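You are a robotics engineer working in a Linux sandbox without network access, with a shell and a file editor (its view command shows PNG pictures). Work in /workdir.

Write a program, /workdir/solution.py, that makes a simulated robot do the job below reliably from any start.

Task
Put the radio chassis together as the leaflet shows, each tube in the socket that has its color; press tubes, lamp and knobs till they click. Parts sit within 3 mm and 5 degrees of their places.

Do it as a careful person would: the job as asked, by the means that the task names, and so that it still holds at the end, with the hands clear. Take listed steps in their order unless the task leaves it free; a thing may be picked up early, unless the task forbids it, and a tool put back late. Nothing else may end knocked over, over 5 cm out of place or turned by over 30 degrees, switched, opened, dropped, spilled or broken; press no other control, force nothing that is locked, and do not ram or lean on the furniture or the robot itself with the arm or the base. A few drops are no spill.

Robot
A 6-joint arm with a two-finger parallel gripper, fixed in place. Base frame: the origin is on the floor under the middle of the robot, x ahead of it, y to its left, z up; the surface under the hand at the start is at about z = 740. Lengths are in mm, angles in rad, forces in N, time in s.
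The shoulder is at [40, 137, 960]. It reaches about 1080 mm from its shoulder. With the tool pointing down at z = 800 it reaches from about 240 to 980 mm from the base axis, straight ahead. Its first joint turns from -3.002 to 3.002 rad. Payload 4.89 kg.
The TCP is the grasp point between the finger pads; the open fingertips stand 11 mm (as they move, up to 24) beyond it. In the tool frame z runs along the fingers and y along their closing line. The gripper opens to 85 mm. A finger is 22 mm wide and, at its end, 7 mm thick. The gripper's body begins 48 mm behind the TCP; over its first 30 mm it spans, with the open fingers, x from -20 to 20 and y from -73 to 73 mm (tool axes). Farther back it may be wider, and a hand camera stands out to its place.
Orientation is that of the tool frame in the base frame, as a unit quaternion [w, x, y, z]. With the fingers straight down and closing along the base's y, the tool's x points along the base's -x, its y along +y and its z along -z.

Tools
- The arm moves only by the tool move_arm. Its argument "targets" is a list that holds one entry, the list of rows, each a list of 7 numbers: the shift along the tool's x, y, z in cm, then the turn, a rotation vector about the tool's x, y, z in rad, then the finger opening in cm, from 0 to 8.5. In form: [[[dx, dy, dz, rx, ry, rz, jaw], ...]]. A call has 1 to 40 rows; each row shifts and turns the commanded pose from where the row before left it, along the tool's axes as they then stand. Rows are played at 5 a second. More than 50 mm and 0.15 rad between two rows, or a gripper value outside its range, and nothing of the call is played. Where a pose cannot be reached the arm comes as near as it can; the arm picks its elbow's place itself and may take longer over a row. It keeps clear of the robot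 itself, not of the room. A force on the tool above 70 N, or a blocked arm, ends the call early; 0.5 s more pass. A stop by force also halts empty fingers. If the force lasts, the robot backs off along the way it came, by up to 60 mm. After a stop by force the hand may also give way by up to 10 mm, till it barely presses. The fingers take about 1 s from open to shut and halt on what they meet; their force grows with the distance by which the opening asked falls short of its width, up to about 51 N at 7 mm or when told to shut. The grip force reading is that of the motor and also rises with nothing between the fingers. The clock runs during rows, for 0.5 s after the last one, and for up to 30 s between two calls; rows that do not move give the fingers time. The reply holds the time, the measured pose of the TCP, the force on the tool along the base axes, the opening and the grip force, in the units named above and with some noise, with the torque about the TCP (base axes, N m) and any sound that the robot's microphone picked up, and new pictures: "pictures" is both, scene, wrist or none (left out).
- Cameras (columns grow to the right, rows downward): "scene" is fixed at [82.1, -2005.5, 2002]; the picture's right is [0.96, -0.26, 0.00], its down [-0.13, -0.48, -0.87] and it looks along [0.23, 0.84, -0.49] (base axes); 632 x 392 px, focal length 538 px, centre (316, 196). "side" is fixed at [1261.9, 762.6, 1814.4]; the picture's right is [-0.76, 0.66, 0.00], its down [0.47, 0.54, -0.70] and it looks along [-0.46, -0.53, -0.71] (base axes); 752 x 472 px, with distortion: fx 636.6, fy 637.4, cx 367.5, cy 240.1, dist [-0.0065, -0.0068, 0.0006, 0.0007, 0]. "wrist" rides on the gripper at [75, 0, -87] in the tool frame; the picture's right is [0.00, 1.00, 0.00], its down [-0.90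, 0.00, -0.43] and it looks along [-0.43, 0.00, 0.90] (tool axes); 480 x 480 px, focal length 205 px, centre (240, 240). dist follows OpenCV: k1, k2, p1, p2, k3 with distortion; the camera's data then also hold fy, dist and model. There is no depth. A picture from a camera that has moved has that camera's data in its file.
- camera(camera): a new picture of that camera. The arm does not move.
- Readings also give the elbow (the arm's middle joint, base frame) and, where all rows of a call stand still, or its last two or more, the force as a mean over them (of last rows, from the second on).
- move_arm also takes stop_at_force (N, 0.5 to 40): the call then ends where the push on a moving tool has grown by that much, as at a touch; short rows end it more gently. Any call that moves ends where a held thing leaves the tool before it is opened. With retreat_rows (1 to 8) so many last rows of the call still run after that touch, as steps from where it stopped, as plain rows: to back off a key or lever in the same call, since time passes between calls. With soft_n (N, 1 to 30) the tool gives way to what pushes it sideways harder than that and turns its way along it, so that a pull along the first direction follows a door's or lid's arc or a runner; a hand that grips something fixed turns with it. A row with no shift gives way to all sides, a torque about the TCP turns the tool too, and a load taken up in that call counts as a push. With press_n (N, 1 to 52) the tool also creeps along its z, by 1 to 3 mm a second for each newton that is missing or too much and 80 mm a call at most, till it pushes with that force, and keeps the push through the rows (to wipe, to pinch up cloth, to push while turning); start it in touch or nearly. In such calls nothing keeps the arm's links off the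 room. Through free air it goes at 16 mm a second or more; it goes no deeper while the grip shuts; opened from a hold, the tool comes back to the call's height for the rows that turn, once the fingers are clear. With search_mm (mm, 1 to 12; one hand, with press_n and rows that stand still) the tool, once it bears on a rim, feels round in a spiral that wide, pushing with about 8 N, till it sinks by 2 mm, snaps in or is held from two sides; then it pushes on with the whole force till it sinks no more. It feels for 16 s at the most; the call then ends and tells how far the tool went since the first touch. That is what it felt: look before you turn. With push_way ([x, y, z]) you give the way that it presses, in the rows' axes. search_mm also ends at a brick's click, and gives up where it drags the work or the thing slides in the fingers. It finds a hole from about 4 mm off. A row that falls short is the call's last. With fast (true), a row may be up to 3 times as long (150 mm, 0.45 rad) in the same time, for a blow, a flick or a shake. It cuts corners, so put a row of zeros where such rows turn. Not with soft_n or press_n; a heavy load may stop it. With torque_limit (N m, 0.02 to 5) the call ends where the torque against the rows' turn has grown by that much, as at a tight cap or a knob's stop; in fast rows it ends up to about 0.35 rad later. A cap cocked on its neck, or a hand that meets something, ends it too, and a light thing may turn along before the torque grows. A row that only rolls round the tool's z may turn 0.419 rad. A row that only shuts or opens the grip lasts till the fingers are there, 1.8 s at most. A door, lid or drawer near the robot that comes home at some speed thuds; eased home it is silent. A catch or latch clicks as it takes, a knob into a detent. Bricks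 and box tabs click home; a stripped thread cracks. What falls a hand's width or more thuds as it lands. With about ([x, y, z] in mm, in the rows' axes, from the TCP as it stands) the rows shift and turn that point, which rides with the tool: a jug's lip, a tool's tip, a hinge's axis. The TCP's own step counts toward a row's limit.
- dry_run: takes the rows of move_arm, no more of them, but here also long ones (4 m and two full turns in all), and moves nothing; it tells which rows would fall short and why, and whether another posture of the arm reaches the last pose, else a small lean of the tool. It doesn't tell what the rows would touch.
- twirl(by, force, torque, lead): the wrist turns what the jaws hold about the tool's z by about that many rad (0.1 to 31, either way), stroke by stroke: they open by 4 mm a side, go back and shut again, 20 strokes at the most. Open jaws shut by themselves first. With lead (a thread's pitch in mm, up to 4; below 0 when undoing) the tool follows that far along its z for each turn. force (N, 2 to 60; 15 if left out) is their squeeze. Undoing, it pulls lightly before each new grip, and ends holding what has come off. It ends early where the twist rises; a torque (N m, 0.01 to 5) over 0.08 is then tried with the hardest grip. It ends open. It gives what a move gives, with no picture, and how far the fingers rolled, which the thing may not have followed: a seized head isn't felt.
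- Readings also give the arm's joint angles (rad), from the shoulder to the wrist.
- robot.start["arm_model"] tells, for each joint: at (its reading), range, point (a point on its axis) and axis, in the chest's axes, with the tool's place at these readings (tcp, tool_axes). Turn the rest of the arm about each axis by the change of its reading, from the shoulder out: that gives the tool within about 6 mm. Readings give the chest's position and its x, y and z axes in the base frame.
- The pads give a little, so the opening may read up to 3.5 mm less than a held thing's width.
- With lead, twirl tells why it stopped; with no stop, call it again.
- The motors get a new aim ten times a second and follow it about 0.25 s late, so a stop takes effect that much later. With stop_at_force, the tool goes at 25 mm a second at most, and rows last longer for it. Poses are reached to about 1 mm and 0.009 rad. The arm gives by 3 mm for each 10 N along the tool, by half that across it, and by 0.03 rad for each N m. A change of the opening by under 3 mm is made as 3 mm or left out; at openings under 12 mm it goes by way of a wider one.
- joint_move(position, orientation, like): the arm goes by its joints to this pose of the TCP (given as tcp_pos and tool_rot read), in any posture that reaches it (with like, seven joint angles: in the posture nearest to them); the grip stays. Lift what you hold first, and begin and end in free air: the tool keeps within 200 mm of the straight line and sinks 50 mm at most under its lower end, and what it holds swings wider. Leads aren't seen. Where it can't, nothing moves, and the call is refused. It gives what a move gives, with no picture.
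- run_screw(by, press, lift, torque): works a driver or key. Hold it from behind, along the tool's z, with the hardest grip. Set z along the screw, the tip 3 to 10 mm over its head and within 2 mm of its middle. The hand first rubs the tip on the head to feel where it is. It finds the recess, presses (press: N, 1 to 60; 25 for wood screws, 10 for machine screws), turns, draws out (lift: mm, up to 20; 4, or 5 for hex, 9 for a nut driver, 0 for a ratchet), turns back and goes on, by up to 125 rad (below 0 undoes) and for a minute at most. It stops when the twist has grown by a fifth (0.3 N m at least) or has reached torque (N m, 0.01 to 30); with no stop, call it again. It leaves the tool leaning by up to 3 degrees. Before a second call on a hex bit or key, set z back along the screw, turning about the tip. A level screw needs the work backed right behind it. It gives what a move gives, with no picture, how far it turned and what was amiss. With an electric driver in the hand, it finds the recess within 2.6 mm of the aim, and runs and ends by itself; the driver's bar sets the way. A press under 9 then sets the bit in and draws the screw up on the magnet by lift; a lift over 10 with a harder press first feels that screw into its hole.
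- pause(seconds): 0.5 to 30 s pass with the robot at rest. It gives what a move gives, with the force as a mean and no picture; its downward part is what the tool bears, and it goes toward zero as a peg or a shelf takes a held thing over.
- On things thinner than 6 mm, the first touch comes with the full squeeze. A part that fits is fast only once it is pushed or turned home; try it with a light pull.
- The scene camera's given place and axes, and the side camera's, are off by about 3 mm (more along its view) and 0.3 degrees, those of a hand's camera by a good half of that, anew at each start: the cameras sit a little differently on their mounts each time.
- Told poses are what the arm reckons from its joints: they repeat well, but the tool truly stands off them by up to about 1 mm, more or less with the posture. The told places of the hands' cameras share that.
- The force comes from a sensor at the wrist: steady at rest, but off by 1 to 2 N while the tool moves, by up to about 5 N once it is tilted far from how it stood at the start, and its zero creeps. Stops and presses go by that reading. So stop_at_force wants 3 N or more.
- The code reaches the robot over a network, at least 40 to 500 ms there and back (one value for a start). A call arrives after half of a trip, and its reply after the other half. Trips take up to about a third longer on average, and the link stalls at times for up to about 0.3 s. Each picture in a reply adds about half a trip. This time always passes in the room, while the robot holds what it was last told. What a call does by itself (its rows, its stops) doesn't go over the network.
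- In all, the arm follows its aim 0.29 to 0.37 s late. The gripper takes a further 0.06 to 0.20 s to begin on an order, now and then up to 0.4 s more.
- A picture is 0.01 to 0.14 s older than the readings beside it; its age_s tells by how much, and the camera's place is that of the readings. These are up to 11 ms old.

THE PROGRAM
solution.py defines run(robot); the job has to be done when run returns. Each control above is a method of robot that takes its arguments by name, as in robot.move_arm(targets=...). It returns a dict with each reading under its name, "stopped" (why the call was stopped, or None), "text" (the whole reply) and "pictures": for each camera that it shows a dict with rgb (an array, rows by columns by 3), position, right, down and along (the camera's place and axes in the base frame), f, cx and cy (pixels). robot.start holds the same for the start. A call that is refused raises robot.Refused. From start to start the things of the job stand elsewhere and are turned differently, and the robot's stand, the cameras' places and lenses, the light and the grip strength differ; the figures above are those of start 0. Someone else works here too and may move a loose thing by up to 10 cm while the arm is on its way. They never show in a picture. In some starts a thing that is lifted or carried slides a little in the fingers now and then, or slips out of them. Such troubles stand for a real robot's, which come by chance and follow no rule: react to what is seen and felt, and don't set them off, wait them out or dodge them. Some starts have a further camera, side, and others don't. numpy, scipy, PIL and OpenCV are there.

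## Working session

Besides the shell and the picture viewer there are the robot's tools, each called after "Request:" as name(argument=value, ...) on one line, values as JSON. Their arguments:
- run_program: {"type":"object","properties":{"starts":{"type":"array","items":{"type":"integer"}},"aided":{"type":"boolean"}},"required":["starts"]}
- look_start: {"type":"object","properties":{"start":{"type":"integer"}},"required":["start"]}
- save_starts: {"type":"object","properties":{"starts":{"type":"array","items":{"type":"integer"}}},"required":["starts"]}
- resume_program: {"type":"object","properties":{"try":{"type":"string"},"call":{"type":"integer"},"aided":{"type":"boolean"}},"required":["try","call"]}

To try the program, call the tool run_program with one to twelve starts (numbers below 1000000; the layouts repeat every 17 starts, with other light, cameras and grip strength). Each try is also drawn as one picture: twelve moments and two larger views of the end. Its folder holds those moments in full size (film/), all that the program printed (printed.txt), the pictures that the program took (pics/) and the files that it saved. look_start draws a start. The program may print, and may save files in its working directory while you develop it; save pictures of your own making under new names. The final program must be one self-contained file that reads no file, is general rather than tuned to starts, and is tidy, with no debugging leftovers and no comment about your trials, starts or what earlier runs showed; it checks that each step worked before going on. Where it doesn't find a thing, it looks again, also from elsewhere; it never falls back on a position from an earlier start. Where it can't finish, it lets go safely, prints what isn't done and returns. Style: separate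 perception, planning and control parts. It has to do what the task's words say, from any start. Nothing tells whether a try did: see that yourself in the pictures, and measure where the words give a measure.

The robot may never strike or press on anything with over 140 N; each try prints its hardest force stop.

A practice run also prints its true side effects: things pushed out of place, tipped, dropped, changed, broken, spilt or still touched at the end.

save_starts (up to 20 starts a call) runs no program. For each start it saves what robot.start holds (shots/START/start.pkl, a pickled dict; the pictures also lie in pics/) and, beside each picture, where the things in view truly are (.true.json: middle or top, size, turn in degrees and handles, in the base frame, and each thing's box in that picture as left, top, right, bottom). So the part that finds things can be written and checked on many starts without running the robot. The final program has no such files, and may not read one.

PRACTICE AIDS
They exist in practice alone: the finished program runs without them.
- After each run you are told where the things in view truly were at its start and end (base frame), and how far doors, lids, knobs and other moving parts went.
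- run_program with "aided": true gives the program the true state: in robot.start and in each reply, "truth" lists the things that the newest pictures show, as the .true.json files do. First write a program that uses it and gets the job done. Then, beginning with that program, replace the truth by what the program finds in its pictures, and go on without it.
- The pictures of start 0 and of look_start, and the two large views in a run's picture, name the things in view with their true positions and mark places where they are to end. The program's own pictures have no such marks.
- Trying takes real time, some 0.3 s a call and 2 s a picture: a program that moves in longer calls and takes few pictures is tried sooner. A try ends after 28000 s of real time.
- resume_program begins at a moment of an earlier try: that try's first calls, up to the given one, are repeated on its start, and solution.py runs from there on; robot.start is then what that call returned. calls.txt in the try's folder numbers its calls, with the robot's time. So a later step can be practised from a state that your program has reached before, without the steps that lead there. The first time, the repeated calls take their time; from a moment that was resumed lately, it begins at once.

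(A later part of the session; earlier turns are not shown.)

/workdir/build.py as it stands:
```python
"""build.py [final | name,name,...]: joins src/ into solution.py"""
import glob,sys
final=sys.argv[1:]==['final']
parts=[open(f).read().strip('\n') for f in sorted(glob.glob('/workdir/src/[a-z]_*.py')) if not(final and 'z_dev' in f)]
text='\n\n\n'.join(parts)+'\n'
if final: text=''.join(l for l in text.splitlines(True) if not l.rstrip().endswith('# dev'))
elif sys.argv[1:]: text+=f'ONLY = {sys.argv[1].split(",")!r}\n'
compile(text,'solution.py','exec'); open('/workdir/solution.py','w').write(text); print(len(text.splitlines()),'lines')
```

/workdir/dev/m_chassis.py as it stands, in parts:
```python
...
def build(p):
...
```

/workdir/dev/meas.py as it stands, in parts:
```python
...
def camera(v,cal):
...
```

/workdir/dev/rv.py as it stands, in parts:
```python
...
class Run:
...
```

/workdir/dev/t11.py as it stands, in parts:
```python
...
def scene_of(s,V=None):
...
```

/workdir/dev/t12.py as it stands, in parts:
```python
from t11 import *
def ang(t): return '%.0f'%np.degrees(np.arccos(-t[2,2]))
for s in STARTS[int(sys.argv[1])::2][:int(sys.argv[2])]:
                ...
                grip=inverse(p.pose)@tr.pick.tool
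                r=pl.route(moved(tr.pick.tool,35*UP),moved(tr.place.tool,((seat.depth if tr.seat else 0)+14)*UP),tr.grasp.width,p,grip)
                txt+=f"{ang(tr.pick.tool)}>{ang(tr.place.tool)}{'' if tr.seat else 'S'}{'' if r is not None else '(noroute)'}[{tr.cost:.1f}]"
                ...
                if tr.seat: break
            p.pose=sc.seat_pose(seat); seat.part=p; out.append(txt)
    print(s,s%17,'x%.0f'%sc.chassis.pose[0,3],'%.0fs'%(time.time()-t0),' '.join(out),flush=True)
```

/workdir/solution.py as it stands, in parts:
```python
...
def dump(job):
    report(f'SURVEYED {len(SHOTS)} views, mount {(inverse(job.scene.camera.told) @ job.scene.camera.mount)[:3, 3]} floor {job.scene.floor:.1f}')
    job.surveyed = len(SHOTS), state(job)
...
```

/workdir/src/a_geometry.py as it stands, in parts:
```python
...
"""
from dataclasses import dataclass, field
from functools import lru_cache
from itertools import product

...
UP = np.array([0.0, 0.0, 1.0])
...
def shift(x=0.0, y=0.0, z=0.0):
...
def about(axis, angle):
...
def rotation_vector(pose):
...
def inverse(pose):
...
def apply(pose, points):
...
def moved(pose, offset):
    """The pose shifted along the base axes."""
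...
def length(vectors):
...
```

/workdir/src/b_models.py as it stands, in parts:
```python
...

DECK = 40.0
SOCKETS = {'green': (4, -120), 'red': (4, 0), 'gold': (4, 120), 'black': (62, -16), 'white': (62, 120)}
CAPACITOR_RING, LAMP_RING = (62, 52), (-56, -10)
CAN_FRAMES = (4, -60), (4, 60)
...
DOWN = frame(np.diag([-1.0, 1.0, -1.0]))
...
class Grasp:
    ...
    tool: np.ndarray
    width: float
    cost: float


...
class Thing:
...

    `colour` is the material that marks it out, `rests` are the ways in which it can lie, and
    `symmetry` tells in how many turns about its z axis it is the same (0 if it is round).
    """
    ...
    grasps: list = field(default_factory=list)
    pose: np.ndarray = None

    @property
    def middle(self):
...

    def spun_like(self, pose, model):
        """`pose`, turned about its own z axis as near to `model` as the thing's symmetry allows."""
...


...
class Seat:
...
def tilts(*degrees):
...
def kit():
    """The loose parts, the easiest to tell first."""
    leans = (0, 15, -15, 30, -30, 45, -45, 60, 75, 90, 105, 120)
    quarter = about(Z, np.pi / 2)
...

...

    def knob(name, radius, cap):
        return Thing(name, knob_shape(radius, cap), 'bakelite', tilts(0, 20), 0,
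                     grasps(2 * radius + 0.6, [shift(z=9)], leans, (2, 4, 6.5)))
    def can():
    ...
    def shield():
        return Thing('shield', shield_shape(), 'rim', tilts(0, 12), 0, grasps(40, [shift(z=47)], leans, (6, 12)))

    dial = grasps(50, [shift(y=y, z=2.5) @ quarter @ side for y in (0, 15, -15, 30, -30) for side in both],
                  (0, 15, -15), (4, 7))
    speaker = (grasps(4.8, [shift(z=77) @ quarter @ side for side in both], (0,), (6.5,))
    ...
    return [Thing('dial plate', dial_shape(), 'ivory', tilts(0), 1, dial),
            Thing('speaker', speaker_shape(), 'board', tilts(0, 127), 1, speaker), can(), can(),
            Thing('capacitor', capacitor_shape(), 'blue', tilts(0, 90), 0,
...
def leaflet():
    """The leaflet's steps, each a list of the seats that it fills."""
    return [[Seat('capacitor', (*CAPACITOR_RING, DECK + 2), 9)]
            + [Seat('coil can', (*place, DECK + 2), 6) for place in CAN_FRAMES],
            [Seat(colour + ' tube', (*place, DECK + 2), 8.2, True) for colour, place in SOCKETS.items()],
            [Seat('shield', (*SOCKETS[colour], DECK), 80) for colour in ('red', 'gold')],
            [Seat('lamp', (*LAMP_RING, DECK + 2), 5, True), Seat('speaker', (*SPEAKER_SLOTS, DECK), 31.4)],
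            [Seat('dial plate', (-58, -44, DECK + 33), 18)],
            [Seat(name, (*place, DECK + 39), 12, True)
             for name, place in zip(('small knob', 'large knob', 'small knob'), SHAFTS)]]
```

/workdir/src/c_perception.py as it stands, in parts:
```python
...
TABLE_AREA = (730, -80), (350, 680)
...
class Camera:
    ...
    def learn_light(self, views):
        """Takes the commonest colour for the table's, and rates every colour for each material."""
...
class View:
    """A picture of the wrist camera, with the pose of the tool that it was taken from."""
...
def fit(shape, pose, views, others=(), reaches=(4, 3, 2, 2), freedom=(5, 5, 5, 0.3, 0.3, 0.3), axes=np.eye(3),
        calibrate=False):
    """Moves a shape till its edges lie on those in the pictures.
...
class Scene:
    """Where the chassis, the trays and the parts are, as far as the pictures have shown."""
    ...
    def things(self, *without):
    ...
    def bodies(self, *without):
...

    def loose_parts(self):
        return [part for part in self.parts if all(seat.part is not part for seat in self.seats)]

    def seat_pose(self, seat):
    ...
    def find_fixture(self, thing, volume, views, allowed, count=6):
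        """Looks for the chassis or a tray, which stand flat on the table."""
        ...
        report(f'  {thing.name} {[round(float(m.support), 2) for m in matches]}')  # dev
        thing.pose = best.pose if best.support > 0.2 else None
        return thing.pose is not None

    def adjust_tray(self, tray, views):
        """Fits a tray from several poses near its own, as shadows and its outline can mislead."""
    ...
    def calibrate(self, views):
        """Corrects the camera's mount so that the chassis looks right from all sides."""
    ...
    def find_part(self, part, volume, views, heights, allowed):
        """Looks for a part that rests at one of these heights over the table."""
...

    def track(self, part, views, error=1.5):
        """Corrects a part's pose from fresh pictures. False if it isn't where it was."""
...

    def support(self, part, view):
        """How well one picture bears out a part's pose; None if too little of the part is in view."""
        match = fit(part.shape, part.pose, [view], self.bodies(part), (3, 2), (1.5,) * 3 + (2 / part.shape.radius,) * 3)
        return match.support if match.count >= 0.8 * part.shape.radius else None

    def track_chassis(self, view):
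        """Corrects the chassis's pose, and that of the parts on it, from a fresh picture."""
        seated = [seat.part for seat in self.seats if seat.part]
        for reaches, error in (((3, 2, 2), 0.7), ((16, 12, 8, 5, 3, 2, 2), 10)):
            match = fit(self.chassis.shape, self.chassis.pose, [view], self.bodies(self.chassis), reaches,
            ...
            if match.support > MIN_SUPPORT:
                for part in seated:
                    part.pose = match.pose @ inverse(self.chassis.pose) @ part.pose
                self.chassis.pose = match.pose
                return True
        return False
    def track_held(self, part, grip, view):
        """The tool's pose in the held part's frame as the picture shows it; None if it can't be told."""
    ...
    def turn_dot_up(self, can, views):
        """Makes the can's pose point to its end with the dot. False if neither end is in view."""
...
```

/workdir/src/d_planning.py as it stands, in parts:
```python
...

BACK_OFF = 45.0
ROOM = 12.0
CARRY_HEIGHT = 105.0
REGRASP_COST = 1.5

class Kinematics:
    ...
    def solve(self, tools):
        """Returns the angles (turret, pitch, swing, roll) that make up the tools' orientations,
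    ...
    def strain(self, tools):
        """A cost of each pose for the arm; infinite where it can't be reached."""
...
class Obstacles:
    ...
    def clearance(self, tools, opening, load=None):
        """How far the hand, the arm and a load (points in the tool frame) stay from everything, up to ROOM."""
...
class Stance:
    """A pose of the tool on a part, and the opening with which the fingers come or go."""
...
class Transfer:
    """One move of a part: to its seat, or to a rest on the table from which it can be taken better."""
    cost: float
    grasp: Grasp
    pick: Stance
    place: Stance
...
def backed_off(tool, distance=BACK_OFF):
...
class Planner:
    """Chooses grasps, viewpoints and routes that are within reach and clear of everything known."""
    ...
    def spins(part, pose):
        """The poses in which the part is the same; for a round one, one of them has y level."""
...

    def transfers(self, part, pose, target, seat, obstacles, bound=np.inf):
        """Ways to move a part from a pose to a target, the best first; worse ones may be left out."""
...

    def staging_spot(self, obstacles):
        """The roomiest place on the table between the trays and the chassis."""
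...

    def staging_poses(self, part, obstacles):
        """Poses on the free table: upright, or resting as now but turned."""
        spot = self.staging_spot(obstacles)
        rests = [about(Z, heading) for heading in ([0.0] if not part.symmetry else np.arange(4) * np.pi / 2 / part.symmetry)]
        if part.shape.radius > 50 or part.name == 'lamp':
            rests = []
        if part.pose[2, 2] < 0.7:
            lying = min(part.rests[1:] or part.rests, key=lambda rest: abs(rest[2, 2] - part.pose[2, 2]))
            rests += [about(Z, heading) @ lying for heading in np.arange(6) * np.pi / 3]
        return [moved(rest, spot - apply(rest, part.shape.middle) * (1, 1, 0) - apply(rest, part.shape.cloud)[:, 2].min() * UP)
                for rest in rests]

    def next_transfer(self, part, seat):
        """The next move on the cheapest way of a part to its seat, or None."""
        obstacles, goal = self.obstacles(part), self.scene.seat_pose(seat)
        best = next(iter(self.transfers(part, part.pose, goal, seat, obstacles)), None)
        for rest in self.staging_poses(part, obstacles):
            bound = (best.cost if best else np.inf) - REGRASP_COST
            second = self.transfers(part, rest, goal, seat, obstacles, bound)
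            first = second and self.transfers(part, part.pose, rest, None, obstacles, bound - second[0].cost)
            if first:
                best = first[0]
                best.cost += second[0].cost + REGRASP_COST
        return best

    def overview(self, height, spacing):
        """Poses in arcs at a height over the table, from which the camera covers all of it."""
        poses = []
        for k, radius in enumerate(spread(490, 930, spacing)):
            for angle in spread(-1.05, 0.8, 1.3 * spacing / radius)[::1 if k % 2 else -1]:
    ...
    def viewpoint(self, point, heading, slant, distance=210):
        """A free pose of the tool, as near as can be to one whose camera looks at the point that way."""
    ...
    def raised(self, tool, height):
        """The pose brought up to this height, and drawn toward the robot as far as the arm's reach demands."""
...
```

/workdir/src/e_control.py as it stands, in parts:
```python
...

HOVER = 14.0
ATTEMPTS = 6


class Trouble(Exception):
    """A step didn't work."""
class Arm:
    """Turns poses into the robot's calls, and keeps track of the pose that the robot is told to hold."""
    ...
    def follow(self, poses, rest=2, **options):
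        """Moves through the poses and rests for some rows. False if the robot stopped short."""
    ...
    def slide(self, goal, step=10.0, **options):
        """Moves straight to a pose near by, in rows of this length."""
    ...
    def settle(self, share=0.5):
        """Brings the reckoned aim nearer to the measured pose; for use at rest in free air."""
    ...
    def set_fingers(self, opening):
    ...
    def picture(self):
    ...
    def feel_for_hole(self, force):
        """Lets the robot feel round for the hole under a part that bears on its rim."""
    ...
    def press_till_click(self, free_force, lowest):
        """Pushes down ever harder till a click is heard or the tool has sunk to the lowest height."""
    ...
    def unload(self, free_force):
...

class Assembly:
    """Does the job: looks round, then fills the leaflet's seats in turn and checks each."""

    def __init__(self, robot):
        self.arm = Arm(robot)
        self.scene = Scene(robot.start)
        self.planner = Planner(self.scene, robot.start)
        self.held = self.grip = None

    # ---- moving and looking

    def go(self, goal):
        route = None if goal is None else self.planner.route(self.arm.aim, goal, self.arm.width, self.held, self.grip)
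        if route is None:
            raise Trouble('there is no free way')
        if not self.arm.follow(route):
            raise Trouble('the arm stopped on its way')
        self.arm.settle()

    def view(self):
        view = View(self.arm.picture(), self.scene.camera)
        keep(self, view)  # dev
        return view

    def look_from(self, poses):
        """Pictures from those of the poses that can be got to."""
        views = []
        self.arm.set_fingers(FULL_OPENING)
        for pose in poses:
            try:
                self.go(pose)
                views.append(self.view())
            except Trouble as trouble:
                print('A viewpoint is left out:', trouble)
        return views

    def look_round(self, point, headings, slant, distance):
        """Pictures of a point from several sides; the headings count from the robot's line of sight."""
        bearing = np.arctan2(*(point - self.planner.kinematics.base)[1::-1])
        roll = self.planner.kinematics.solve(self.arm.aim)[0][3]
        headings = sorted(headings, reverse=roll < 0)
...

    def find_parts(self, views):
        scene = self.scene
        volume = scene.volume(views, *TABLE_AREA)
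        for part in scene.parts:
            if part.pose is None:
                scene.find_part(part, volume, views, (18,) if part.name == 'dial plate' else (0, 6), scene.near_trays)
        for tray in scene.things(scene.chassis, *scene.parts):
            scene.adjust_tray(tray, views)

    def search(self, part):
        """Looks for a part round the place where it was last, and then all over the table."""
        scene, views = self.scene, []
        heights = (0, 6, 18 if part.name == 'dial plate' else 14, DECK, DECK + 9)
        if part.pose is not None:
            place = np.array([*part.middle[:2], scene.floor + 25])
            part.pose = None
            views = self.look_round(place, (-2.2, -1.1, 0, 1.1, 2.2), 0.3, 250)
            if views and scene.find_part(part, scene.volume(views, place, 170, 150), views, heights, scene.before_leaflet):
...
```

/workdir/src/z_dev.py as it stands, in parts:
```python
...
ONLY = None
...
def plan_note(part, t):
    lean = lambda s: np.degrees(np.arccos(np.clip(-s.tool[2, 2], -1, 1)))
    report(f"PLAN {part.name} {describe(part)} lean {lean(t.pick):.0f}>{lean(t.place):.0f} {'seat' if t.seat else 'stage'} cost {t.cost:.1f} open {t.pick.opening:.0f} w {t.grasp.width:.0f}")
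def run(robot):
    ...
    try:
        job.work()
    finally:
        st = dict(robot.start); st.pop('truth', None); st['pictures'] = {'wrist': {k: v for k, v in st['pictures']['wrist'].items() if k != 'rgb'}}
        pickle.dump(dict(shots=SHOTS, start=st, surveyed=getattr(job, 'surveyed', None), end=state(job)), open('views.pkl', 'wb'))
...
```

View /workdir/v.png

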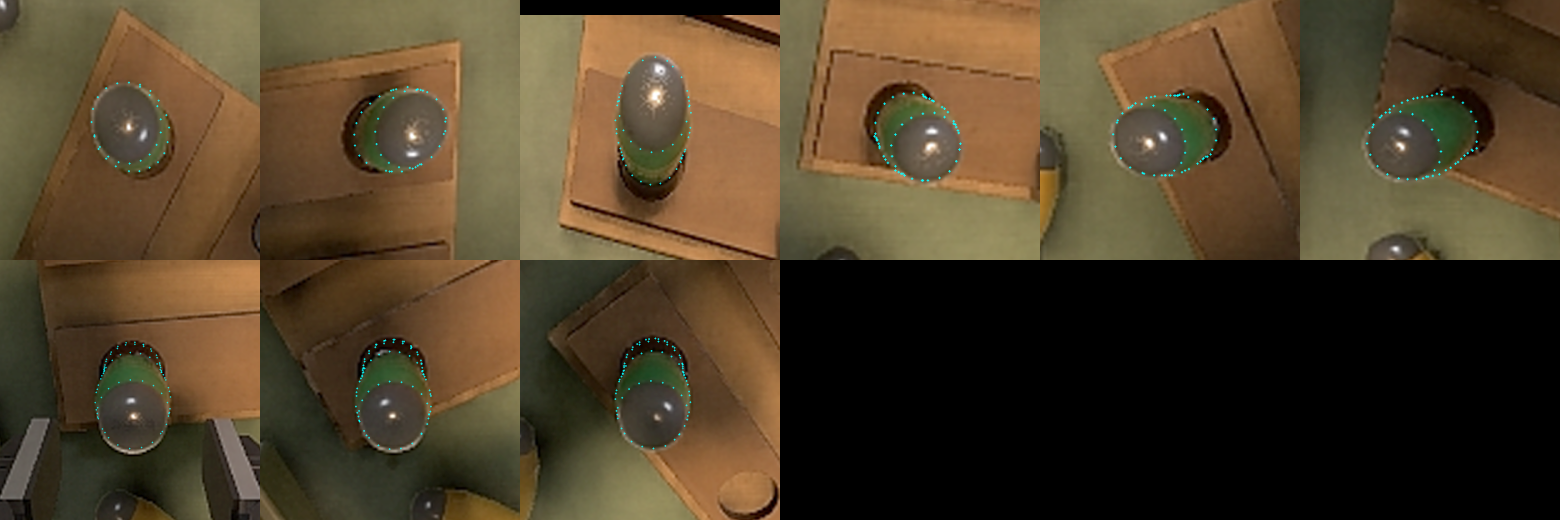

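```bash
cd /workdir && python - <<'E'
p='src/b_models.py'; s=open(p).read()
s=s.replace("60, 75, 90, 105, 120)","60, 75, 90, 105, 120, 135, 150)")
s=s.replace("'bakelite', tilts(0, 20), 0,","'bakelite', tilts(0, 90, 20, 180), 0,")
s=s.replace("'rim', tilts(0, 12), 0,","'rim', tilts(0, 90, 12), 0,")
s=s.replace("'board', tilts(0, 127), 1","'board', tilts(0, 44, 90, 127, -90), 1")
s=s.replace("(0, 15, -15), (4, 7))","(0, 15, -15), (0.8, 4, 7))")
s=s.replace("DECK + 2), 9)]","DECK + 0.5), 10.5)]").replace("DECK + 2), 6) for place in CAN_FRAMES","DECK), 8) for place in CAN_FRAMES")
s=s.replace("DECK + 2), 5, True)","DECK + 1), 6, True)").replace("DECK + 39), 12, True)","DECK + 41.8), 9.3, True)")
s=s.replace("""`rests` are the ways in which it can lie, and
    `symmetry` tells in how many turns about its z axis it is the same (0 if it is round).""","""`rests` are the ways in which it can stand or lie,
    and `symmetry` tells in how many turns about its z axis it is the same (0 if it is round).""")
open(p,'w').write(s)

p='src/c_perception.py'; s=open(p).read()
s=s.replace("""    def track_chassis(self, view):
        \"\"\"Corrects the chassis's pose, and that of the parts on it, from a fresh picture.\"\"\"
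        seated = [seat.part for seat in self.seats if seat.part]
""","""    def doubted(self, things, views):
        \"\"\"Those of the things that the pictures should show in their places, and don't.\"\"\"
        supports = [[value for view in views if (value := self.support(thing, view)) is not None] for thing in things]
        report('  watch ' + ' '.join(f'{t.name[:5]} {max(v):.2f}' for t, v in zip(things, supports) if v and max(v) < 0.4))  # dev
        return [thing for thing, values in zip(things, supports) if values and max(values) < 0.16]

    def place_fixture(self, thing, pose):
        \"\"\"Sets the pose of a tray, or of the chassis together with the parts on it.\"\"\"
        for seat in self.seats:
            if seat.part and thing is self.chassis:
                seat.part.pose = pose @ inverse(thing.pose) @ seat.part.pose
        thing.pose = pose

    def is_seated(self, part, seat):
        goal = self.seat_pose(seat)
        error = inverse(goal) @ part.spun_like(part.pose, goal)
        return length(apply(error, part.shape.middle) - part.shape.middle) < 4 and length(rotation_vector(error)) < 0.12

    def track_chassis(self, view):
        \"\"\"Corrects the chassis's pose from a fresh picture. False if it isn't where it was.\"\"\"
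""")
s=s.replace("""                for part in seated:
                    part.pose = match.pose @ inverse(self.chassis.pose) @ part.pose
                self.chassis.pose = match.pose
""","""                self.place_fixture(self.chassis, match.pose)
""")
s=s.replace("""        thing.pose = best.pose if best.support > 0.2 else None
        return thing.pose is not None
""","""        if best.support > 0.25:
            self.place_fixture(thing, best.pose)
        return best.support > 0.25
""")
s=s.replace("""    def support(self, part, view):
        \"\"\"How well one picture bears out a part's pose; None if too little of the part is in view.\"\"\"
        match = fit(part.shape, part.pose, [view], self.bodies(part), (3, 2), (1.5,) * 3 + (2 / part.shape.radius,) * 3)
        return match.support if match.count >= 0.8 * part.shape.radius else None
""","""    def support(self, thing, view):
        \"\"\"How well one picture bears out a thing's pose; None if too little of the thing is in view.\"\"\"
        size = thing.shape.radius
        if length(view.pose[:3, 3] - thing.middle) > 260 + 2 * size:
            return None
        match = fit(thing.shape, thing.pose, [view], self.bodies(thing), (3, 2), (1.5,) * 3 + (2 / size,) * 3)
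        return match.support if match.count >= max(size, 20) else None
""")
open(p,'w').write(s)

p='src/d_planning.py'; s=open(p).read()
old=s[s.index("    def transfers(self"):s.index("    def staging_spot")]
new='''    def placement(self, part, grip, width, target, seat, obstacles):
        """The best stance in which to leave a part that is held with this grip at a target."""
        return self.stance(self.spins(part, target) @ grip, width, obstacles, seat.depth + HOVER if seat else LIFT, ((7, 0),))

    def transfer(self, part, pose, target, seat, obstacles, bound=np.inf):
        """The best way to move a part from a pose to a target; None if there is none cheaper than `bound`."""
        sources, best = self.spins(part, pose), None
        for grasp in sorted(part.grasps, key=lambda grasp: grasp.cost):
            cost = grasp.cost if seat else 0.4 * grasp.cost
            if cost >= bound:
                break
            pick = self.stance(sources @ grasp.tool, grasp.width, obstacles, LIFT, ((16, 0), (10, 0.2), (6, 0.6)))
            if cost + pick.cost < bound:
                place = self.placement(part, grasp.tool, grasp.width, target, seat, obstacles)
                if cost + pick.cost + place.cost < bound:
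                    bound = cost + pick.cost + place.cost
                    best = Transfer(bound, grasp.width, pick, place, target, seat)
        return best

'''
s=s.replace(old,new)
old=s[s.index("    def staging_poses"):s.index("    def overview")]
new='''    def staging_poses(self, part, obstacles):
        """Poses on the free table: upright if the part stands well, and lying in several directions."""
        spot = self.staging_spot(obstacles)
        rests = [about(Z, heading) @ rest for rest in part.rests[1:2] for heading in np.arange(6) * np.pi / 3]
        if part.name not in ('lamp', 'speaker'):
            rests = list(about(Z, np.arange(3) * 2 * np.pi / 3 / part.symmetry) if part.symmetry else [np.eye(4)]) + rests
        return [moved(rest, spot - apply(rest, part.shape.middle) * (1, 1, 0) - apply(rest, part.shape.cloud)[:, 2].min() * UP)
                for rest in rests]

    def next_transfer(self, part, seat):
        """The next move on the cheapest way of a part to its seat, or None."""
        obstacles, goal = self.obstacles(part), self.scene.seat_pose(seat)
        best = self.transfer(part, part.pose, goal, seat, obstacles)
        for rest in self.staging_poses(part, obstacles):
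            bound = (best.cost if best else np.inf) - REGRASP_COST
            second = self.transfer(part, rest, goal, seat, obstacles, bound)
            first = second and self.transfer(part, part.pose, rest, None, obstacles, bound - second.cost)
            if first:
                best = replace(first, cost=first.cost + second.cost + REGRASP_COST)
        return best

    def way_to_table(self, part, grip, width):
        """The best way to put a held part down, or None."""
        obstacles = self.obstacles(part)
        places = [(self.placement(part, grip, width, rest, None, obstacles), rest) for rest in self.staging_poses(part, obstacles)]
        place, rest = min(places, key=lambda entry: entry[0].cost)
        return Transfer(place.cost, width, None, place, rest) if place.tool is not None else None

'''
s=s.replace(old,new)
s=s.replace("    grasp: Grasp\n    pick: Stance","    width: float\n    pick: Stance")
s=s.replace("BACK_OFF = 45.0\n","BACK_OFF = 45.0\nLIFT = 35.0\nHOVER = 14.0\n")
open(p,'w').write(s)
p='src/a_geometry.py'; s=open(p).read()
s=s.replace("import dataclass, field","import dataclass, field, replace"); open(p,'w').write(s)
p='src/z_dev.py'; s=open(p).read()
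s=s.replace("t.grasp.width","t.width"); open(p,'w').write(s)

p='src/e_control.py'; s=open(p).read()
s=s.replace("HOVER = 14.0\nATTEMPTS = 6\n","ATTEMPTS = 6\nON_RIM = 3.5\n")
s=s[:s.index("class Assembly:")]+'''class Assembly:
    """Does the job: looks round, then fills the leaflet's seats in turn and checks each."""

    def __init__(self, robot):
        self.arm = Arm(robot)
        self.scene = Scene(robot.start)
        self.planner = Planner(self.scene, robot.start)
        self.held = self.grip = self.taken_from = None

    # ---- Moving and looking

    def go(self, goal):
        """Moves to a pose, over everything that is known."""
        route = self.planner.route(self.arm.aim, goal, self.arm.width, self.held, self.grip)
        if route is None:
            raise Trouble('there is no free way')
        if not self.arm.follow(route):
            raise Trouble('the arm stopped on its way')
        self.arm.settle()

    def view(self):
        view = View(self.arm.picture(), self.scene.camera)
        if self.held:
            self.held.pose = view.tool @ inverse(self.grip)
        keep(self, view)  # dev
        return view

    def look_from(self, poses):
        """Pictures from those of the poses that there is a free way to."""
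        views = []
        for pose in poses:
            if pose is not None and self.planner.route(self.arm.aim, pose, self.arm.width, self.held, self.grip) is not None:
                self.go(pose)
                views.append(self.view())
        if not views:
            raise Trouble('there is no free place to look from')
        return views

    def look_round(self, point, headings, slants, distance):
        """Pictures of a point from several sides; the headings count from the robot's line of sight."""
        bearing = np.arctan2(*(point - self.planner.kinematics.base)[1::-1])
        roll = self.planner.kinematics.solve(self.arm.aim)[0][3]
        return self.look_from([self.planner.viewpoint(point, bearing + heading, slant, distance)
                               for heading, slant in zip(sorted(headings, reverse=roll < 0), cycle(slants))])

    def survey(self):
        """Finds the chassis, the trays and the parts."""
        scene, views = self.scene, []
        for height, spacing in ((270, 220), (205, 150)):
            views += self.look_from(self.planner.overview(height, spacing))
            scene.camera.learn_light(views)
            if scene.find_fixture(scene.chassis, scene.volume(views, *TABLE_AREA), views, lambda places: places[..., 0] > 0):
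                break
        else:
            raise Trouble('the chassis is not to be seen')
        views += self.look_round(scene.chassis.middle, (-2.4, -1.5, -0.8, 0, 0.8, 1.5, 2.4), (0.3, 0.9), 250)
        scene.calibrate(views)
        volume = scene.volume(views, *TABLE_AREA)
        trays = [tray for tray in scene.trays if scene.find_fixture(tray, volume, views, scene.clear_of_fixtures, 10)]
        for tray in trays:
            views += self.look_round(tray.middle + 20 * UP, (-2.6, -1.7, -0.85, 0, 0.85, 1.7, 2.6), (0.35, 0.6), 275)
            scene.adjust_tray(tray, views)
        if not scene.find_parts(views):
            views += self.look_from(self.planner.overview(205, 150))
            scene.find_parts(views)
        for tray in trays:
            scene.adjust_tray(tray, views)

    def search(self, thing):
        """Looks for a thing round the place where it was last, and then all over the table."""
        scene, views = self.scene, []
        if thing.pose is not None:
            place = np.array([*thing.middle[:2], scene.floor + 25])
            views = self.look_round(place, (-2.2, -1.1, 0, 1.1, 2.2), (0.35, 0.55), 230 + thing.shape.radius / 2)
            if scene.find_again(thing, views, place, 135 + thing.shape.radius):
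                return
        views += self.look_from(self.planner.overview(225, 150))
        if not scene.find_again(thing, views, *TABLE_AREA):
            raise Trouble(f'the {thing.name} is not to be seen')

    def inspect(self, part):
        """Takes a fresh look at a part and its neighbours, and finds what has moved. Returns the pictures."""
        scene = self.scene
        for _ in range(2):
            if part.pose is not None:
                views = self.look_round(part.middle, (-0.7, 0.7), (0.45,), 200)
                if scene.track(part, views, 2.5):
                    for thing in scene.doubted(scene.things(part, *scene.seated_parts()), views):
                        self.search(thing)
                    return views
            self.search(part)
        raise Trouble('it cannot be made out')

    def find_dot(self, can, views):
        """Settles which end of a can has the dot, looking at its ends if need be."""
        for sign in (1, -1):
            if self.scene.turn_dot_up(can, views):
                return
            heading = np.arctan2(*(-sign * can.pose[1::-1, 2]))
            views = self.look_from([self.planner.viewpoint(can.middle, heading, 0.7, 200)])
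        if not self.scene.turn_dot_up(can, views):
            raise Trouble('its dot is not to be seen')

    # ---- Handling

    def take(self, part, transfer, views):
        """Grips a part and lifts it."""
        arm, scene, planned = self.arm, self.scene, part.pose
        arm.set_fingers(transfer.pick.opening)
        self.go(backed_off(transfer.pick.tool))
        view = self.view()
        if scene.doubted([part], [view]) or not scene.track(part, views + [view]):
            raise Trouble('it is no longer where it was')
        tool = part.spun_like(part.pose, planned) @ inverse(planned) @ transfer.pick.tool
        if length((tool - transfer.pick.tool)[:3, 3]) > 3:
            raise Trouble('it has shifted')
        if not arm.slide(tool, 2.5, stop_at_force=6):
            if length((arm.pose - tool)[:3, 3]) > 2.5:
                arm.slide(backed_off(tool))
                raise Trouble('the fingers met something')
            arm.slide(backed_off(arm.aim, 1.2))
        grip = inverse(part.pose) @ tool @ shift(*(apply(inverse(tool), arm.pose[:3, 3]) * (1, 0, 1)))
        arm.set_fingers(0)
        if not -4.5 < arm.width - transfer.width < 2.5:
            arm.set_fingers(max(transfer.pick.opening, arm.width + 6))
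            arm.slide(backed_off(tool))
            raise Trouble('the fingers did not meet it rightly')
        self.held, self.grip = part, grip
        self.taken_from = replace(transfer, place=transfer.pick, target=part.pose, seat=None)
        if not arm.slide(moved(arm.aim, LIFT * UP), 6):
            raise Trouble('the lift was stopped')

    def still_holds(self):
        return self.arm.width > max(self.taken_from.width - 7, 1)

    def line_up(self, transfer):
        """Holds the part over its target, by pictures of both. Returns the stance at the target."""
        scene, part, seat, stance = self.scene, self.held, transfer.seat, transfer.place
        for _ in range(5):
            self.go(moved(stance.tool, ((seat.depth if seat else 0) + HOVER) * UP))
            if not self.still_holds():
                raise Trouble('it slipped out of the fingers')
            view = self.view()
            grip = scene.track_held(part, self.grip, view)
            if grip is None:
                raise Trouble('it cannot be made out in the fingers')
            self.grip, part.pose = grip, view.tool @ inverse(grip)
            if seat and not scene.track_chassis(view):
                self.search(scene.chassis)
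            target = scene.seat_pose(seat) if seat else transfer.target
            tool = part.spun_like(target, stance.tool @ inverse(grip)) @ grip
            offset, twist = length((tool - stance.tool)[:3, 3]), length(rotation_vector(inverse(tool) @ stance.tool))
            stance = replace(stance, tool=tool)
            if offset < 2.5 and twist < 0.04:
                return stance
            obstacles = self.planner.obstacles(part)
            if obstacles.clearance(tool[None], stance.opening)[0] < 1 or np.isinf(self.planner.kinematics.strain(tool)):
                stance = self.planner.placement(part, grip, transfer.width, target, seat, obstacles)
                if stance.tool is None:
                    raise Trouble('it has slid too far in the fingers')
        raise Trouble('it keeps shifting in the fingers')

    def insert(self, tool, seat):
        """Lowers the held part into its seat, and presses it if it is one that clicks. True if it is home."""
        arm = self.arm

        def height():
            return arm.pose[2, 3] - tool[2, 3]

        arm.slide(moved(tool, (seat.depth + 3) * UP))
        free_force, clicks = arm.force, arm.clicks
        arm.slide(moved(tool, -5 * UP), 1.3, stop_at_force=5)
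        report(f'  TOUCH {seat.name} {arm.pose[:3, 3] - tool[:3, 3]}')  # dev
        if height() > ON_RIM and arm.clicks == clicks and self.still_holds():
            arm.feel_for_hole(10)
            report(f'  FELT {seat.name} {arm.pose[:3, 3] - tool[:3, 3]}')  # dev
        if seat.clicks and height() < seat.depth - 1.5 and arm.clicks == clicks and self.still_holds():
            arm.press_till_click(free_force, tool[2, 3] - 6)
        report(f'  PRESSED {seat.name} {arm.pose[:3, 3] - tool[:3, 3]} clicks {arm.clicks - clicks} F {arm.force - free_force}')  # dev
        home = arm.clicks > clicks if seat.clicks else height() < ON_RIM
        arm.unload(free_force)
        return home

    def let_go(self, opening):
        """Opens the fingers and draws them back."""
        arm, part = self.arm, self.held
        part.pose, self.held = arm.pose @ inverse(self.grip), None
        arm.set_fingers(max(opening, 14))
        arm.slide(backed_off(arm.aim), 6)
        arm.settle(1.0)

    def put_down(self, stance):
        """Lowers the held part till it rests, and lets go."""
        self.arm.slide(moved(stance.tool, -8 * UP), 1.3, stop_at_force=4)
        report(f'  DOWN {self.arm.pose[:3, 3] - stance.tool[:3, 3]}')  # dev
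        self.let_go(stance.opening)

    def put_in(self, transfer):
        """Puts the held part into its seat, lets go and checks that it sits there."""
        scene, part, seat = self.scene, self.held, transfer.seat
        for _ in range(3):
            stance = self.line_up(transfer)
            if self.insert(stance.tool, seat):
                break
            transfer = replace(transfer, place=stance)
            self.arm.slide(moved(self.arm.aim, (stance.tool[2, 3] + seat.depth + HOVER - self.arm.aim[2, 3]) * UP), 4)
        else:
            raise Trouble('it does not go in')
        self.let_go(stance.opening)
        if not (scene.track(part, [self.view()]) and scene.is_seated(part, seat)):
            self.inspect(part)
            if not scene.is_seated(part, seat):
                raise Trouble('it does not sit in its place')
        report(f'  SEATED {part.name} {change(part, scene.seat_pose(seat), part.pose, scene.chassis.pose)}')  # dev
        seat.part = part

    def fill(self, seat):
        """Brings a part to a seat, by way of the table if it has to be taken anew."""
        scene = self.scene
        parts = [part for part in scene.loose_parts() if part.name == seat.name]
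        part = min(parts, key=lambda part: np.inf if part.pose is None else part.failures - part.pose[2, 2])
        part.failures += 1
        for _ in range(4):
            views = self.inspect(part)
            if part.name == 'coil can':
                self.find_dot(part, views)
            transfer = self.planner.next_transfer(part, seat)
            if transfer is None:
                raise Trouble('there is no way to take it')
            plan_note(part, transfer)  # dev
            self.take(part, transfer, views)
            if transfer.seat:
                return self.put_in(transfer)
            self.put_down(self.line_up(transfer))
        raise Trouble('it cannot be brought into a fitting pose')

    def recover(self):
        """After trouble: leaves what is held on the table, or where it was taken from, and lifts the hand."""
        arm = self.arm
        if self.held and self.still_holds():
            for transfer in (self.planner.way_to_table(self.held, self.grip, self.taken_from.width), self.taken_from):
                if transfer and self.held and self.still_holds():
                    with suppress(Trouble):
                        self.go(moved(transfer.place.tool, 25 * UP))
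                        self.put_down(transfer.place)
        if self.held and self.still_holds():
            self.put_down(Stance(0, moved(arm.aim, -200 * UP), arm.width + 10))
        if self.held:
            self.held.pose, self.held = arm.pose @ inverse(self.grip), None
        arm.slide(self.planner.raised(arm.aim, self.scene.floor + 170), 5, stop_at_force=10)

    # ---- The job

    def do_step(self, seats):
        """Fills the seats of one step, the farthest first. A seat that gives trouble waits for the others."""
        for _ in range(ATTEMPTS):
            for seat in sorted(seats, key=lambda seat: -seat.place[0]):
                if skip(seat): continue  # dev
                try:
                    if seat.part is None:
                        self.fill(seat)
                except Trouble as trouble:
                    print(f'{seat.name}: {trouble}')
                    report(f'TROUBLE {seat.name}: {trouble}')  # dev
                    self.recover()
        if ONLY: return True  # dev
        return all(seat.part for seat in seats)

    def check_result(self):
        """Looks at the chassis with the hand clear, and frees the seats whose parts don't sit in them."""
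        scene = self.scene
        views = self.look_round(scene.chassis.middle, (-1.4, 0, 1.4), (0.35,), 290)
        for part in scene.doubted(scene.seated_parts(), views):
            report(f'TROUBLE final check {part.name}')  # dev
            next(seat for seat in scene.seats if seat.part is part).part = None

    def work(self):
        self.survey()
        dump(self)  # dev
        if all(self.do_step(seats) for seats in self.scene.steps):
            self.check_result()


def run(robot):
    assembly = Assembly(robot)
    try:
        assembly.work()
    except (Trouble, robot.Refused) as trouble:
        print('The job is given up:', trouble)
        with suppress(Trouble, robot.Refused):
            assembly.recover()
    missing = [seat.name for seat in assembly.scene.seats if seat.part is None]
    print('Not done: ' + ', '.join(missing) if missing else 'The radio is put together.')
'''
open(p,'w').write(s)
p='src/a_geometry.py'; s=open(p).read()
s=s.replace("from dataclasses","from contextlib import suppress\nfrom dataclasses").replace("from itertools import product","from itertools import cycle, product"); open(p,'w').write(s)
p='src/b_models.py'; s=open(p).read()
s=s.replace("    pose: np.ndarray = None\n","    pose: np.ndarray = None\n    failures: int = 0\n"); open(p,'w').write(s)

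p='src/c_perception.py'; s=open(p).read()
s=s.replace("""    def loose_parts(self):
        return [part for part in self.parts if all(seat.part is not part for seat in self.seats)]
""","""    def seated_parts(self):
        return [seat.part for seat in self.seats if seat.part]

    def loose_parts(self):
        return [part for part in self.parts if part not in self.seated_parts()]
""")
s=s.replace("""    def track(self, part""","""    def find_parts(self, views):
        \"\"\"Looks by the trays for the parts that are still missing. True if all are found.\"\"\"
        volume = self.volume(views, *TABLE_AREA)
        for part in self.parts:
            if part.pose is None:
                self.find_part(part, volume, views, (DIAL_BLOCK,) if part.name == 'dial plate' else (0, 6), self.near_trays)
        return all(part.pose is not None for part in self.parts)

    def find_again(self, thing, views, middle, reach):
        \"\"\"Looks for a thing that has been moved or has fallen, on whatever it may have come to rest.\"\"\"
        volume = self.volume(views, middle, reach, 150)
        if thing in self.parts:
            heights = (0, 6, DIAL_BLOCK if thing.name == 'dial plate' else 14, DECK, DECK + 9)
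            return self.find_part(thing, volume, views, heights, self.before_leaflet)
        return self.find_fixture(thing, volume, views, lambda places: places[..., 0] > 0, 10)

    def track(self, part""",1)
open(p,'w').write(s)
p='src/b_models.py'; s=open(p).read()
s=s.replace("DECK = 40.0\n","DECK, DIAL_BLOCK = 40.0, 18.0\n"); open(p,'w').write(s)
p='src/z_dev.py'; s=open(p).read()
s=s.replace("""        job.work()
""","""        job.work()
        print('not done:', [seat.name for seat in job.scene.seats if seat.part is None])
"""); open(p,'w').write(s)
E
python build.py; cd dev; sed -i 's/tr.grasp.width/tr.width/; s/np.arccos(-t\[2,2\])/np.arccos(min(1,-t[2,2]))/' t12.py; sed -i "s/out.append(txt)/out.append(txt if 'FAIL' in txt or 'noroute' in txt or tr.cost>2 or 'S' in txt else '')/" t12.py
export OMP_NUM_THREADS=1; (timeout 570 python t12.py 0 9 > o0.txt 2>&1 &) ; timeout 570 python t12.py 1 9 > o1.txt 2>&1; cat o0.txt o1.txt | tr -s ' '
```

```text
1709 lines
102 0 x784 39s red:1>1S[5.6]59>30[1.4] gold:13>75S[3.3]0>0[0.0] lamp:60>30[2.8] 
104 2 x780 21s green tube:none red:32>60S[3.7]0>0[0.0] white:45>45[2.2] lamp:59>30[2.1] 
106 4 x857 17s green:14>75S[3.4]0>0[0.0] white:33>60S[3.1]0>0[0.0] lamp:61>30[2.3] 
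108 6 x896 15s green:21>75S[4.3]0>0[0.0] gold:13>75S[3.9]0>0[0.0] lamp:none 
110 8 x847 39s coilca:44>45[2.7] green:16>75S[3.8]0>0[0.0] red:15>75S[3.3]0>0[0.0] black:62>30[2.4] white:34>60S[3.2]0>0[0.0] lamp:61>45[4.2] 
112 10 x822 41s gold:44>45[2.1] white tube:none lamp:15>0S[7.9]60>30[2.7] 
114 12 x818 26s green:21>75S[5.1]0>0[0.0] white:42>45[2.2] lamp:59>30[3.0] 
116 14 x795 36s coilca:30>60[3.5] green:46>45[3.3] red:12>75S[3.6]0>0[0.0] gold:20>75S[4.0]0>0[0.0] 
118 16 x951 29s red:29>60[2.9] gold:28>60[3.8] lamp:18>60[5.3] 
103 1 x788 42s coilca:FAIL(tilt 89) white:39>45[2.0] lamp:0>0S[6.9]60>30[2.6] 
122 3 x803 30s coilca:45>45[2.4] green:46>45[2.1] white:6>1S[4.5]59>30[1.2] lamp:45>45[3.8] speake:57>70[4.8] 
107 5 x947 50s coilca:1>0S[5.4]60>30[2.0] green:13>75S[3.5]15>15[0.2] black:FAIL(tilt 81) lamp:2>0S[7.3]60>30[3.1] 
109 7 x898 31s gold:2>1S[5.5]59>30[1.4] white:21>75S[3.8]15>15[0.1] lamp:45>45[3.0] 
111 9 x939 49s green:0>1S[5.0]59>30[1.5] red:31>60[3.6] gold:28>60[2.6] lamp:1>0S[7.1]60>30[2.8] 
113 11 x798 31s coilca:FAIL(tilt 89) green:30>60[3.0] red:20>75S[4.1]0>0[0.0] lamp:47>45[3.4] speake:57>70[4.8] 
115 13 x887 45s coilca:2>0S[5.4]60>30[2.0] green:7>1S[4.9]59>30[1.5] lamp:3>0S[7.2]60>30[2.7] 
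117 15 x770 44s coilca:2>0S[5.4]60>30[2.0] red:15>1S[5.6]59>30[1.4] black:19>75S[3.4]0>0[0.0] lamp:31>60[4.4] 
```

```bash
cd /workdir/dev && cat > t18.py <<'E'
from t11 import *
d,sc,V=scene_of(103); pl=Planner(sc,d['start'])
p=min([x for x in sc.parts if 'can' in x.name],key=lambda x:x.pose[2,2]); print(p.pose)
ob=pl.obstacles(p); S_=pl.spins(p,p.pose)
for g in p.grasps:
    T=S_@g.tool; k=np.argmin(T[:,2,2])
    if abs(g.tool[2,2])<0.3 and g.cost<5.8: print('%.1f'%g.cost,T[k,:3,2],T[k,:3,3],pl.kinematics.strain(T[k]),pl.kinematics.solve(T[k])[:2],ob.clearance(T[k:k+1],28))
E
python t18.py | head -20
```

```text
[[   0.01    0.9     0.44  625.88]
 [  -0.01    0.44   -0.9  -580.24]
 [  -1.      0.01    0.02  752.98]
 [   0.      0.      0.      1.  ]]
3.1 [-0.1   0.22 -0.97] [ 647.42 -624.01  772.99] inf (array([-0.98,  0.24,  0.04, -3.02]), np.float64(0.27891743207907377)) [6.7]
3.0 [-0.1   0.22 -0.97] [ 647.11 -623.35  770.08] inf (array([-0.98,  0.24,  0.04, -3.02]), np.float64(0.29521599253425845)) [3.79]
2.9 [-0.1   0.22 -0.97] [ 646.71 -622.48  766.2 ] inf (array([-0.98,  0.24,  0.04, -3.02]), np.float64(0.3154064343362143)) [-0.09]
2.8 [-0.1   0.22 -0.97] [ 646.4  -621.82  763.29] inf (array([-0.98,  0.24,  0.04, -3.02]), np.float64(0.32956969344491843)) [-3.]
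4.4 [ 0.01 -0.01 -1.  ] [ 645.13 -619.41  773.58] inf (array([-0.97, -0.02,  0.  , -3.  ]), np.float64(0.8817778593656546)) [9.05]
4.2 [ 0.01 -0.01 -1.  ] [ 645.17 -619.45  770.58] inf (array([-0.97, -0.02,  0.  , -3.  ]), np.float64(0.8826675031038663)) [6.05]
4.1 [ 0.01 -0.01 -1.  ] [ 645.23 -619.5   766.58] inf (array([-0.97, -0.02,  0.  , -3.  ]), np.float64(0.8837439850305173)) [2.05]
4.0 [ 0.01 -0.01 -1.  ] [ 645.27 -619.54  763.58] inf (array([-0.97, -0.02,  0.  , -3.  ]), np.float64(0.8844692465505631)) [-0.95]
5.7 [ 0.13 -0.24 -0.96] [ 643.25 -615.55  769.93] inf (array([-0.96, -0.28, -0.04, -3.  ]), np.float64(1.1912810861172094)) [3.48]
5.6 [ 0.13 -0.24 -0.96] [ 643.76 -616.53  766.08] inf (array([-0.96, -0.28, -0.04, -3.  ]), np.float64(1.1869219675019553)) [-0.37]
5.4 [ 0.13 -0.24 -0.96] [ 644.14 -617.26  763.2 ] inf (array([-0.96, -0.28, -0.04, -3.  ]), np.float64(1.1835795400513418)) [-3.25]
3.2 [-0.1   0.22 -0.97] [ 650.08 -629.39  773.1 ] inf (array([-0.98,  0.24,  0.04, -3.02]), np.float64(0.14332257823278866)) [6.8]
3.1 [-0.1   0.22 -0.97] [ 649.77 -628.73  770.19] inf (array([-0.98,  0.24,  0.04, -3.02]), np.float64(0.17281672463684433)) [3.89]
3.0 [-0.1   0.22 -0.97] [ 649.37 -627.85  766.3 ] inf (array([-0.98,  0.24,  0.04, -3.02]), np.float64(0.20530794682625356)) [0.01]
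2.9 [-0.1   0.22 -0.97] [ 649.06 -627.19  763.39] inf (array([-0.98,  0.24,  0.04, -3.02]), np.float64(0.22639591545800286)) [-2.9]
4.5 [ 0.01 -0.01 -1.  ] [ 647.79 -624.78  773.68] inf (array([-0.97, -0.02,  0.  , -3.  ]), np.float64(0.8478119434515297)) [9.15]
```

```bash
cd /workdir && sed -i 's/leans = (0, 15, -15, 30, -30, 45, -45, 60, 75, 90, 105, 120, 135, 150)/leans = (0, 15, -15, 30, -30, 45, -45, 60, -60, 75, -75, 90, -90, 105, -105, 120, 135, 150)/' src/b_models.py && python build.py
cat > dev/lg.py <<'E'
"""lg.py run-prefix: one line per part and start"""
import sys,glob,re
for d in sorted(glob.glob(f'/workdir/runs/{sys.argv[1]}*')):
    try: L=open(d+'/log.txt').read().split('\n')
    except FileNotFoundError: print(d,'no log'); continue
    out=[]; full=len(sys.argv)>2
    for l in L:
        t=l.strip()
        if t.startswith('SURVEYED'): out.append(re.sub(r'\s+',' ',t[9:])+'\n')
        elif t.startswith('TROUBLE'): out.append('!!'+t[8:]+'\n')
        elif t.startswith('PLAN'):
            m=re.search(r'PLAN (.*?) \[.*lean (\S+) (\S+)',t); a,b=map(int,m[2].split('>'))
            if full or b>20 or m[3]=='stage': out.append(f"{m[1].split()[0]}:{m[2]}{'S' if m[3]=='stage' else ''}")
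        elif t.startswith('FELT'): out.append('felt-'+t.split()[1])
        elif t.startswith('found') and (' 0.00 ' in t or any('views' in o for o in out)): out.append('<'+' '.join(t.split('[')[0].split()[1:])+'>')
        elif t.startswith('SEATED'):
            v=[float(x) for x in re.findall(r'-?\d+\.\d*',t)]
            if max(map(abs,v[:3]))>2.2 or max(map(abs,v[3:]))>3.5: out.append('('+re.sub(r'\s+',' ',t[7:])+')')
    s=int(d.split('start')[-1]); print(f'== {s} L{s%17} seated {sum("SEATED" in l for l in L)}',' '.join(out))
E
```

```text
1709 lines
```

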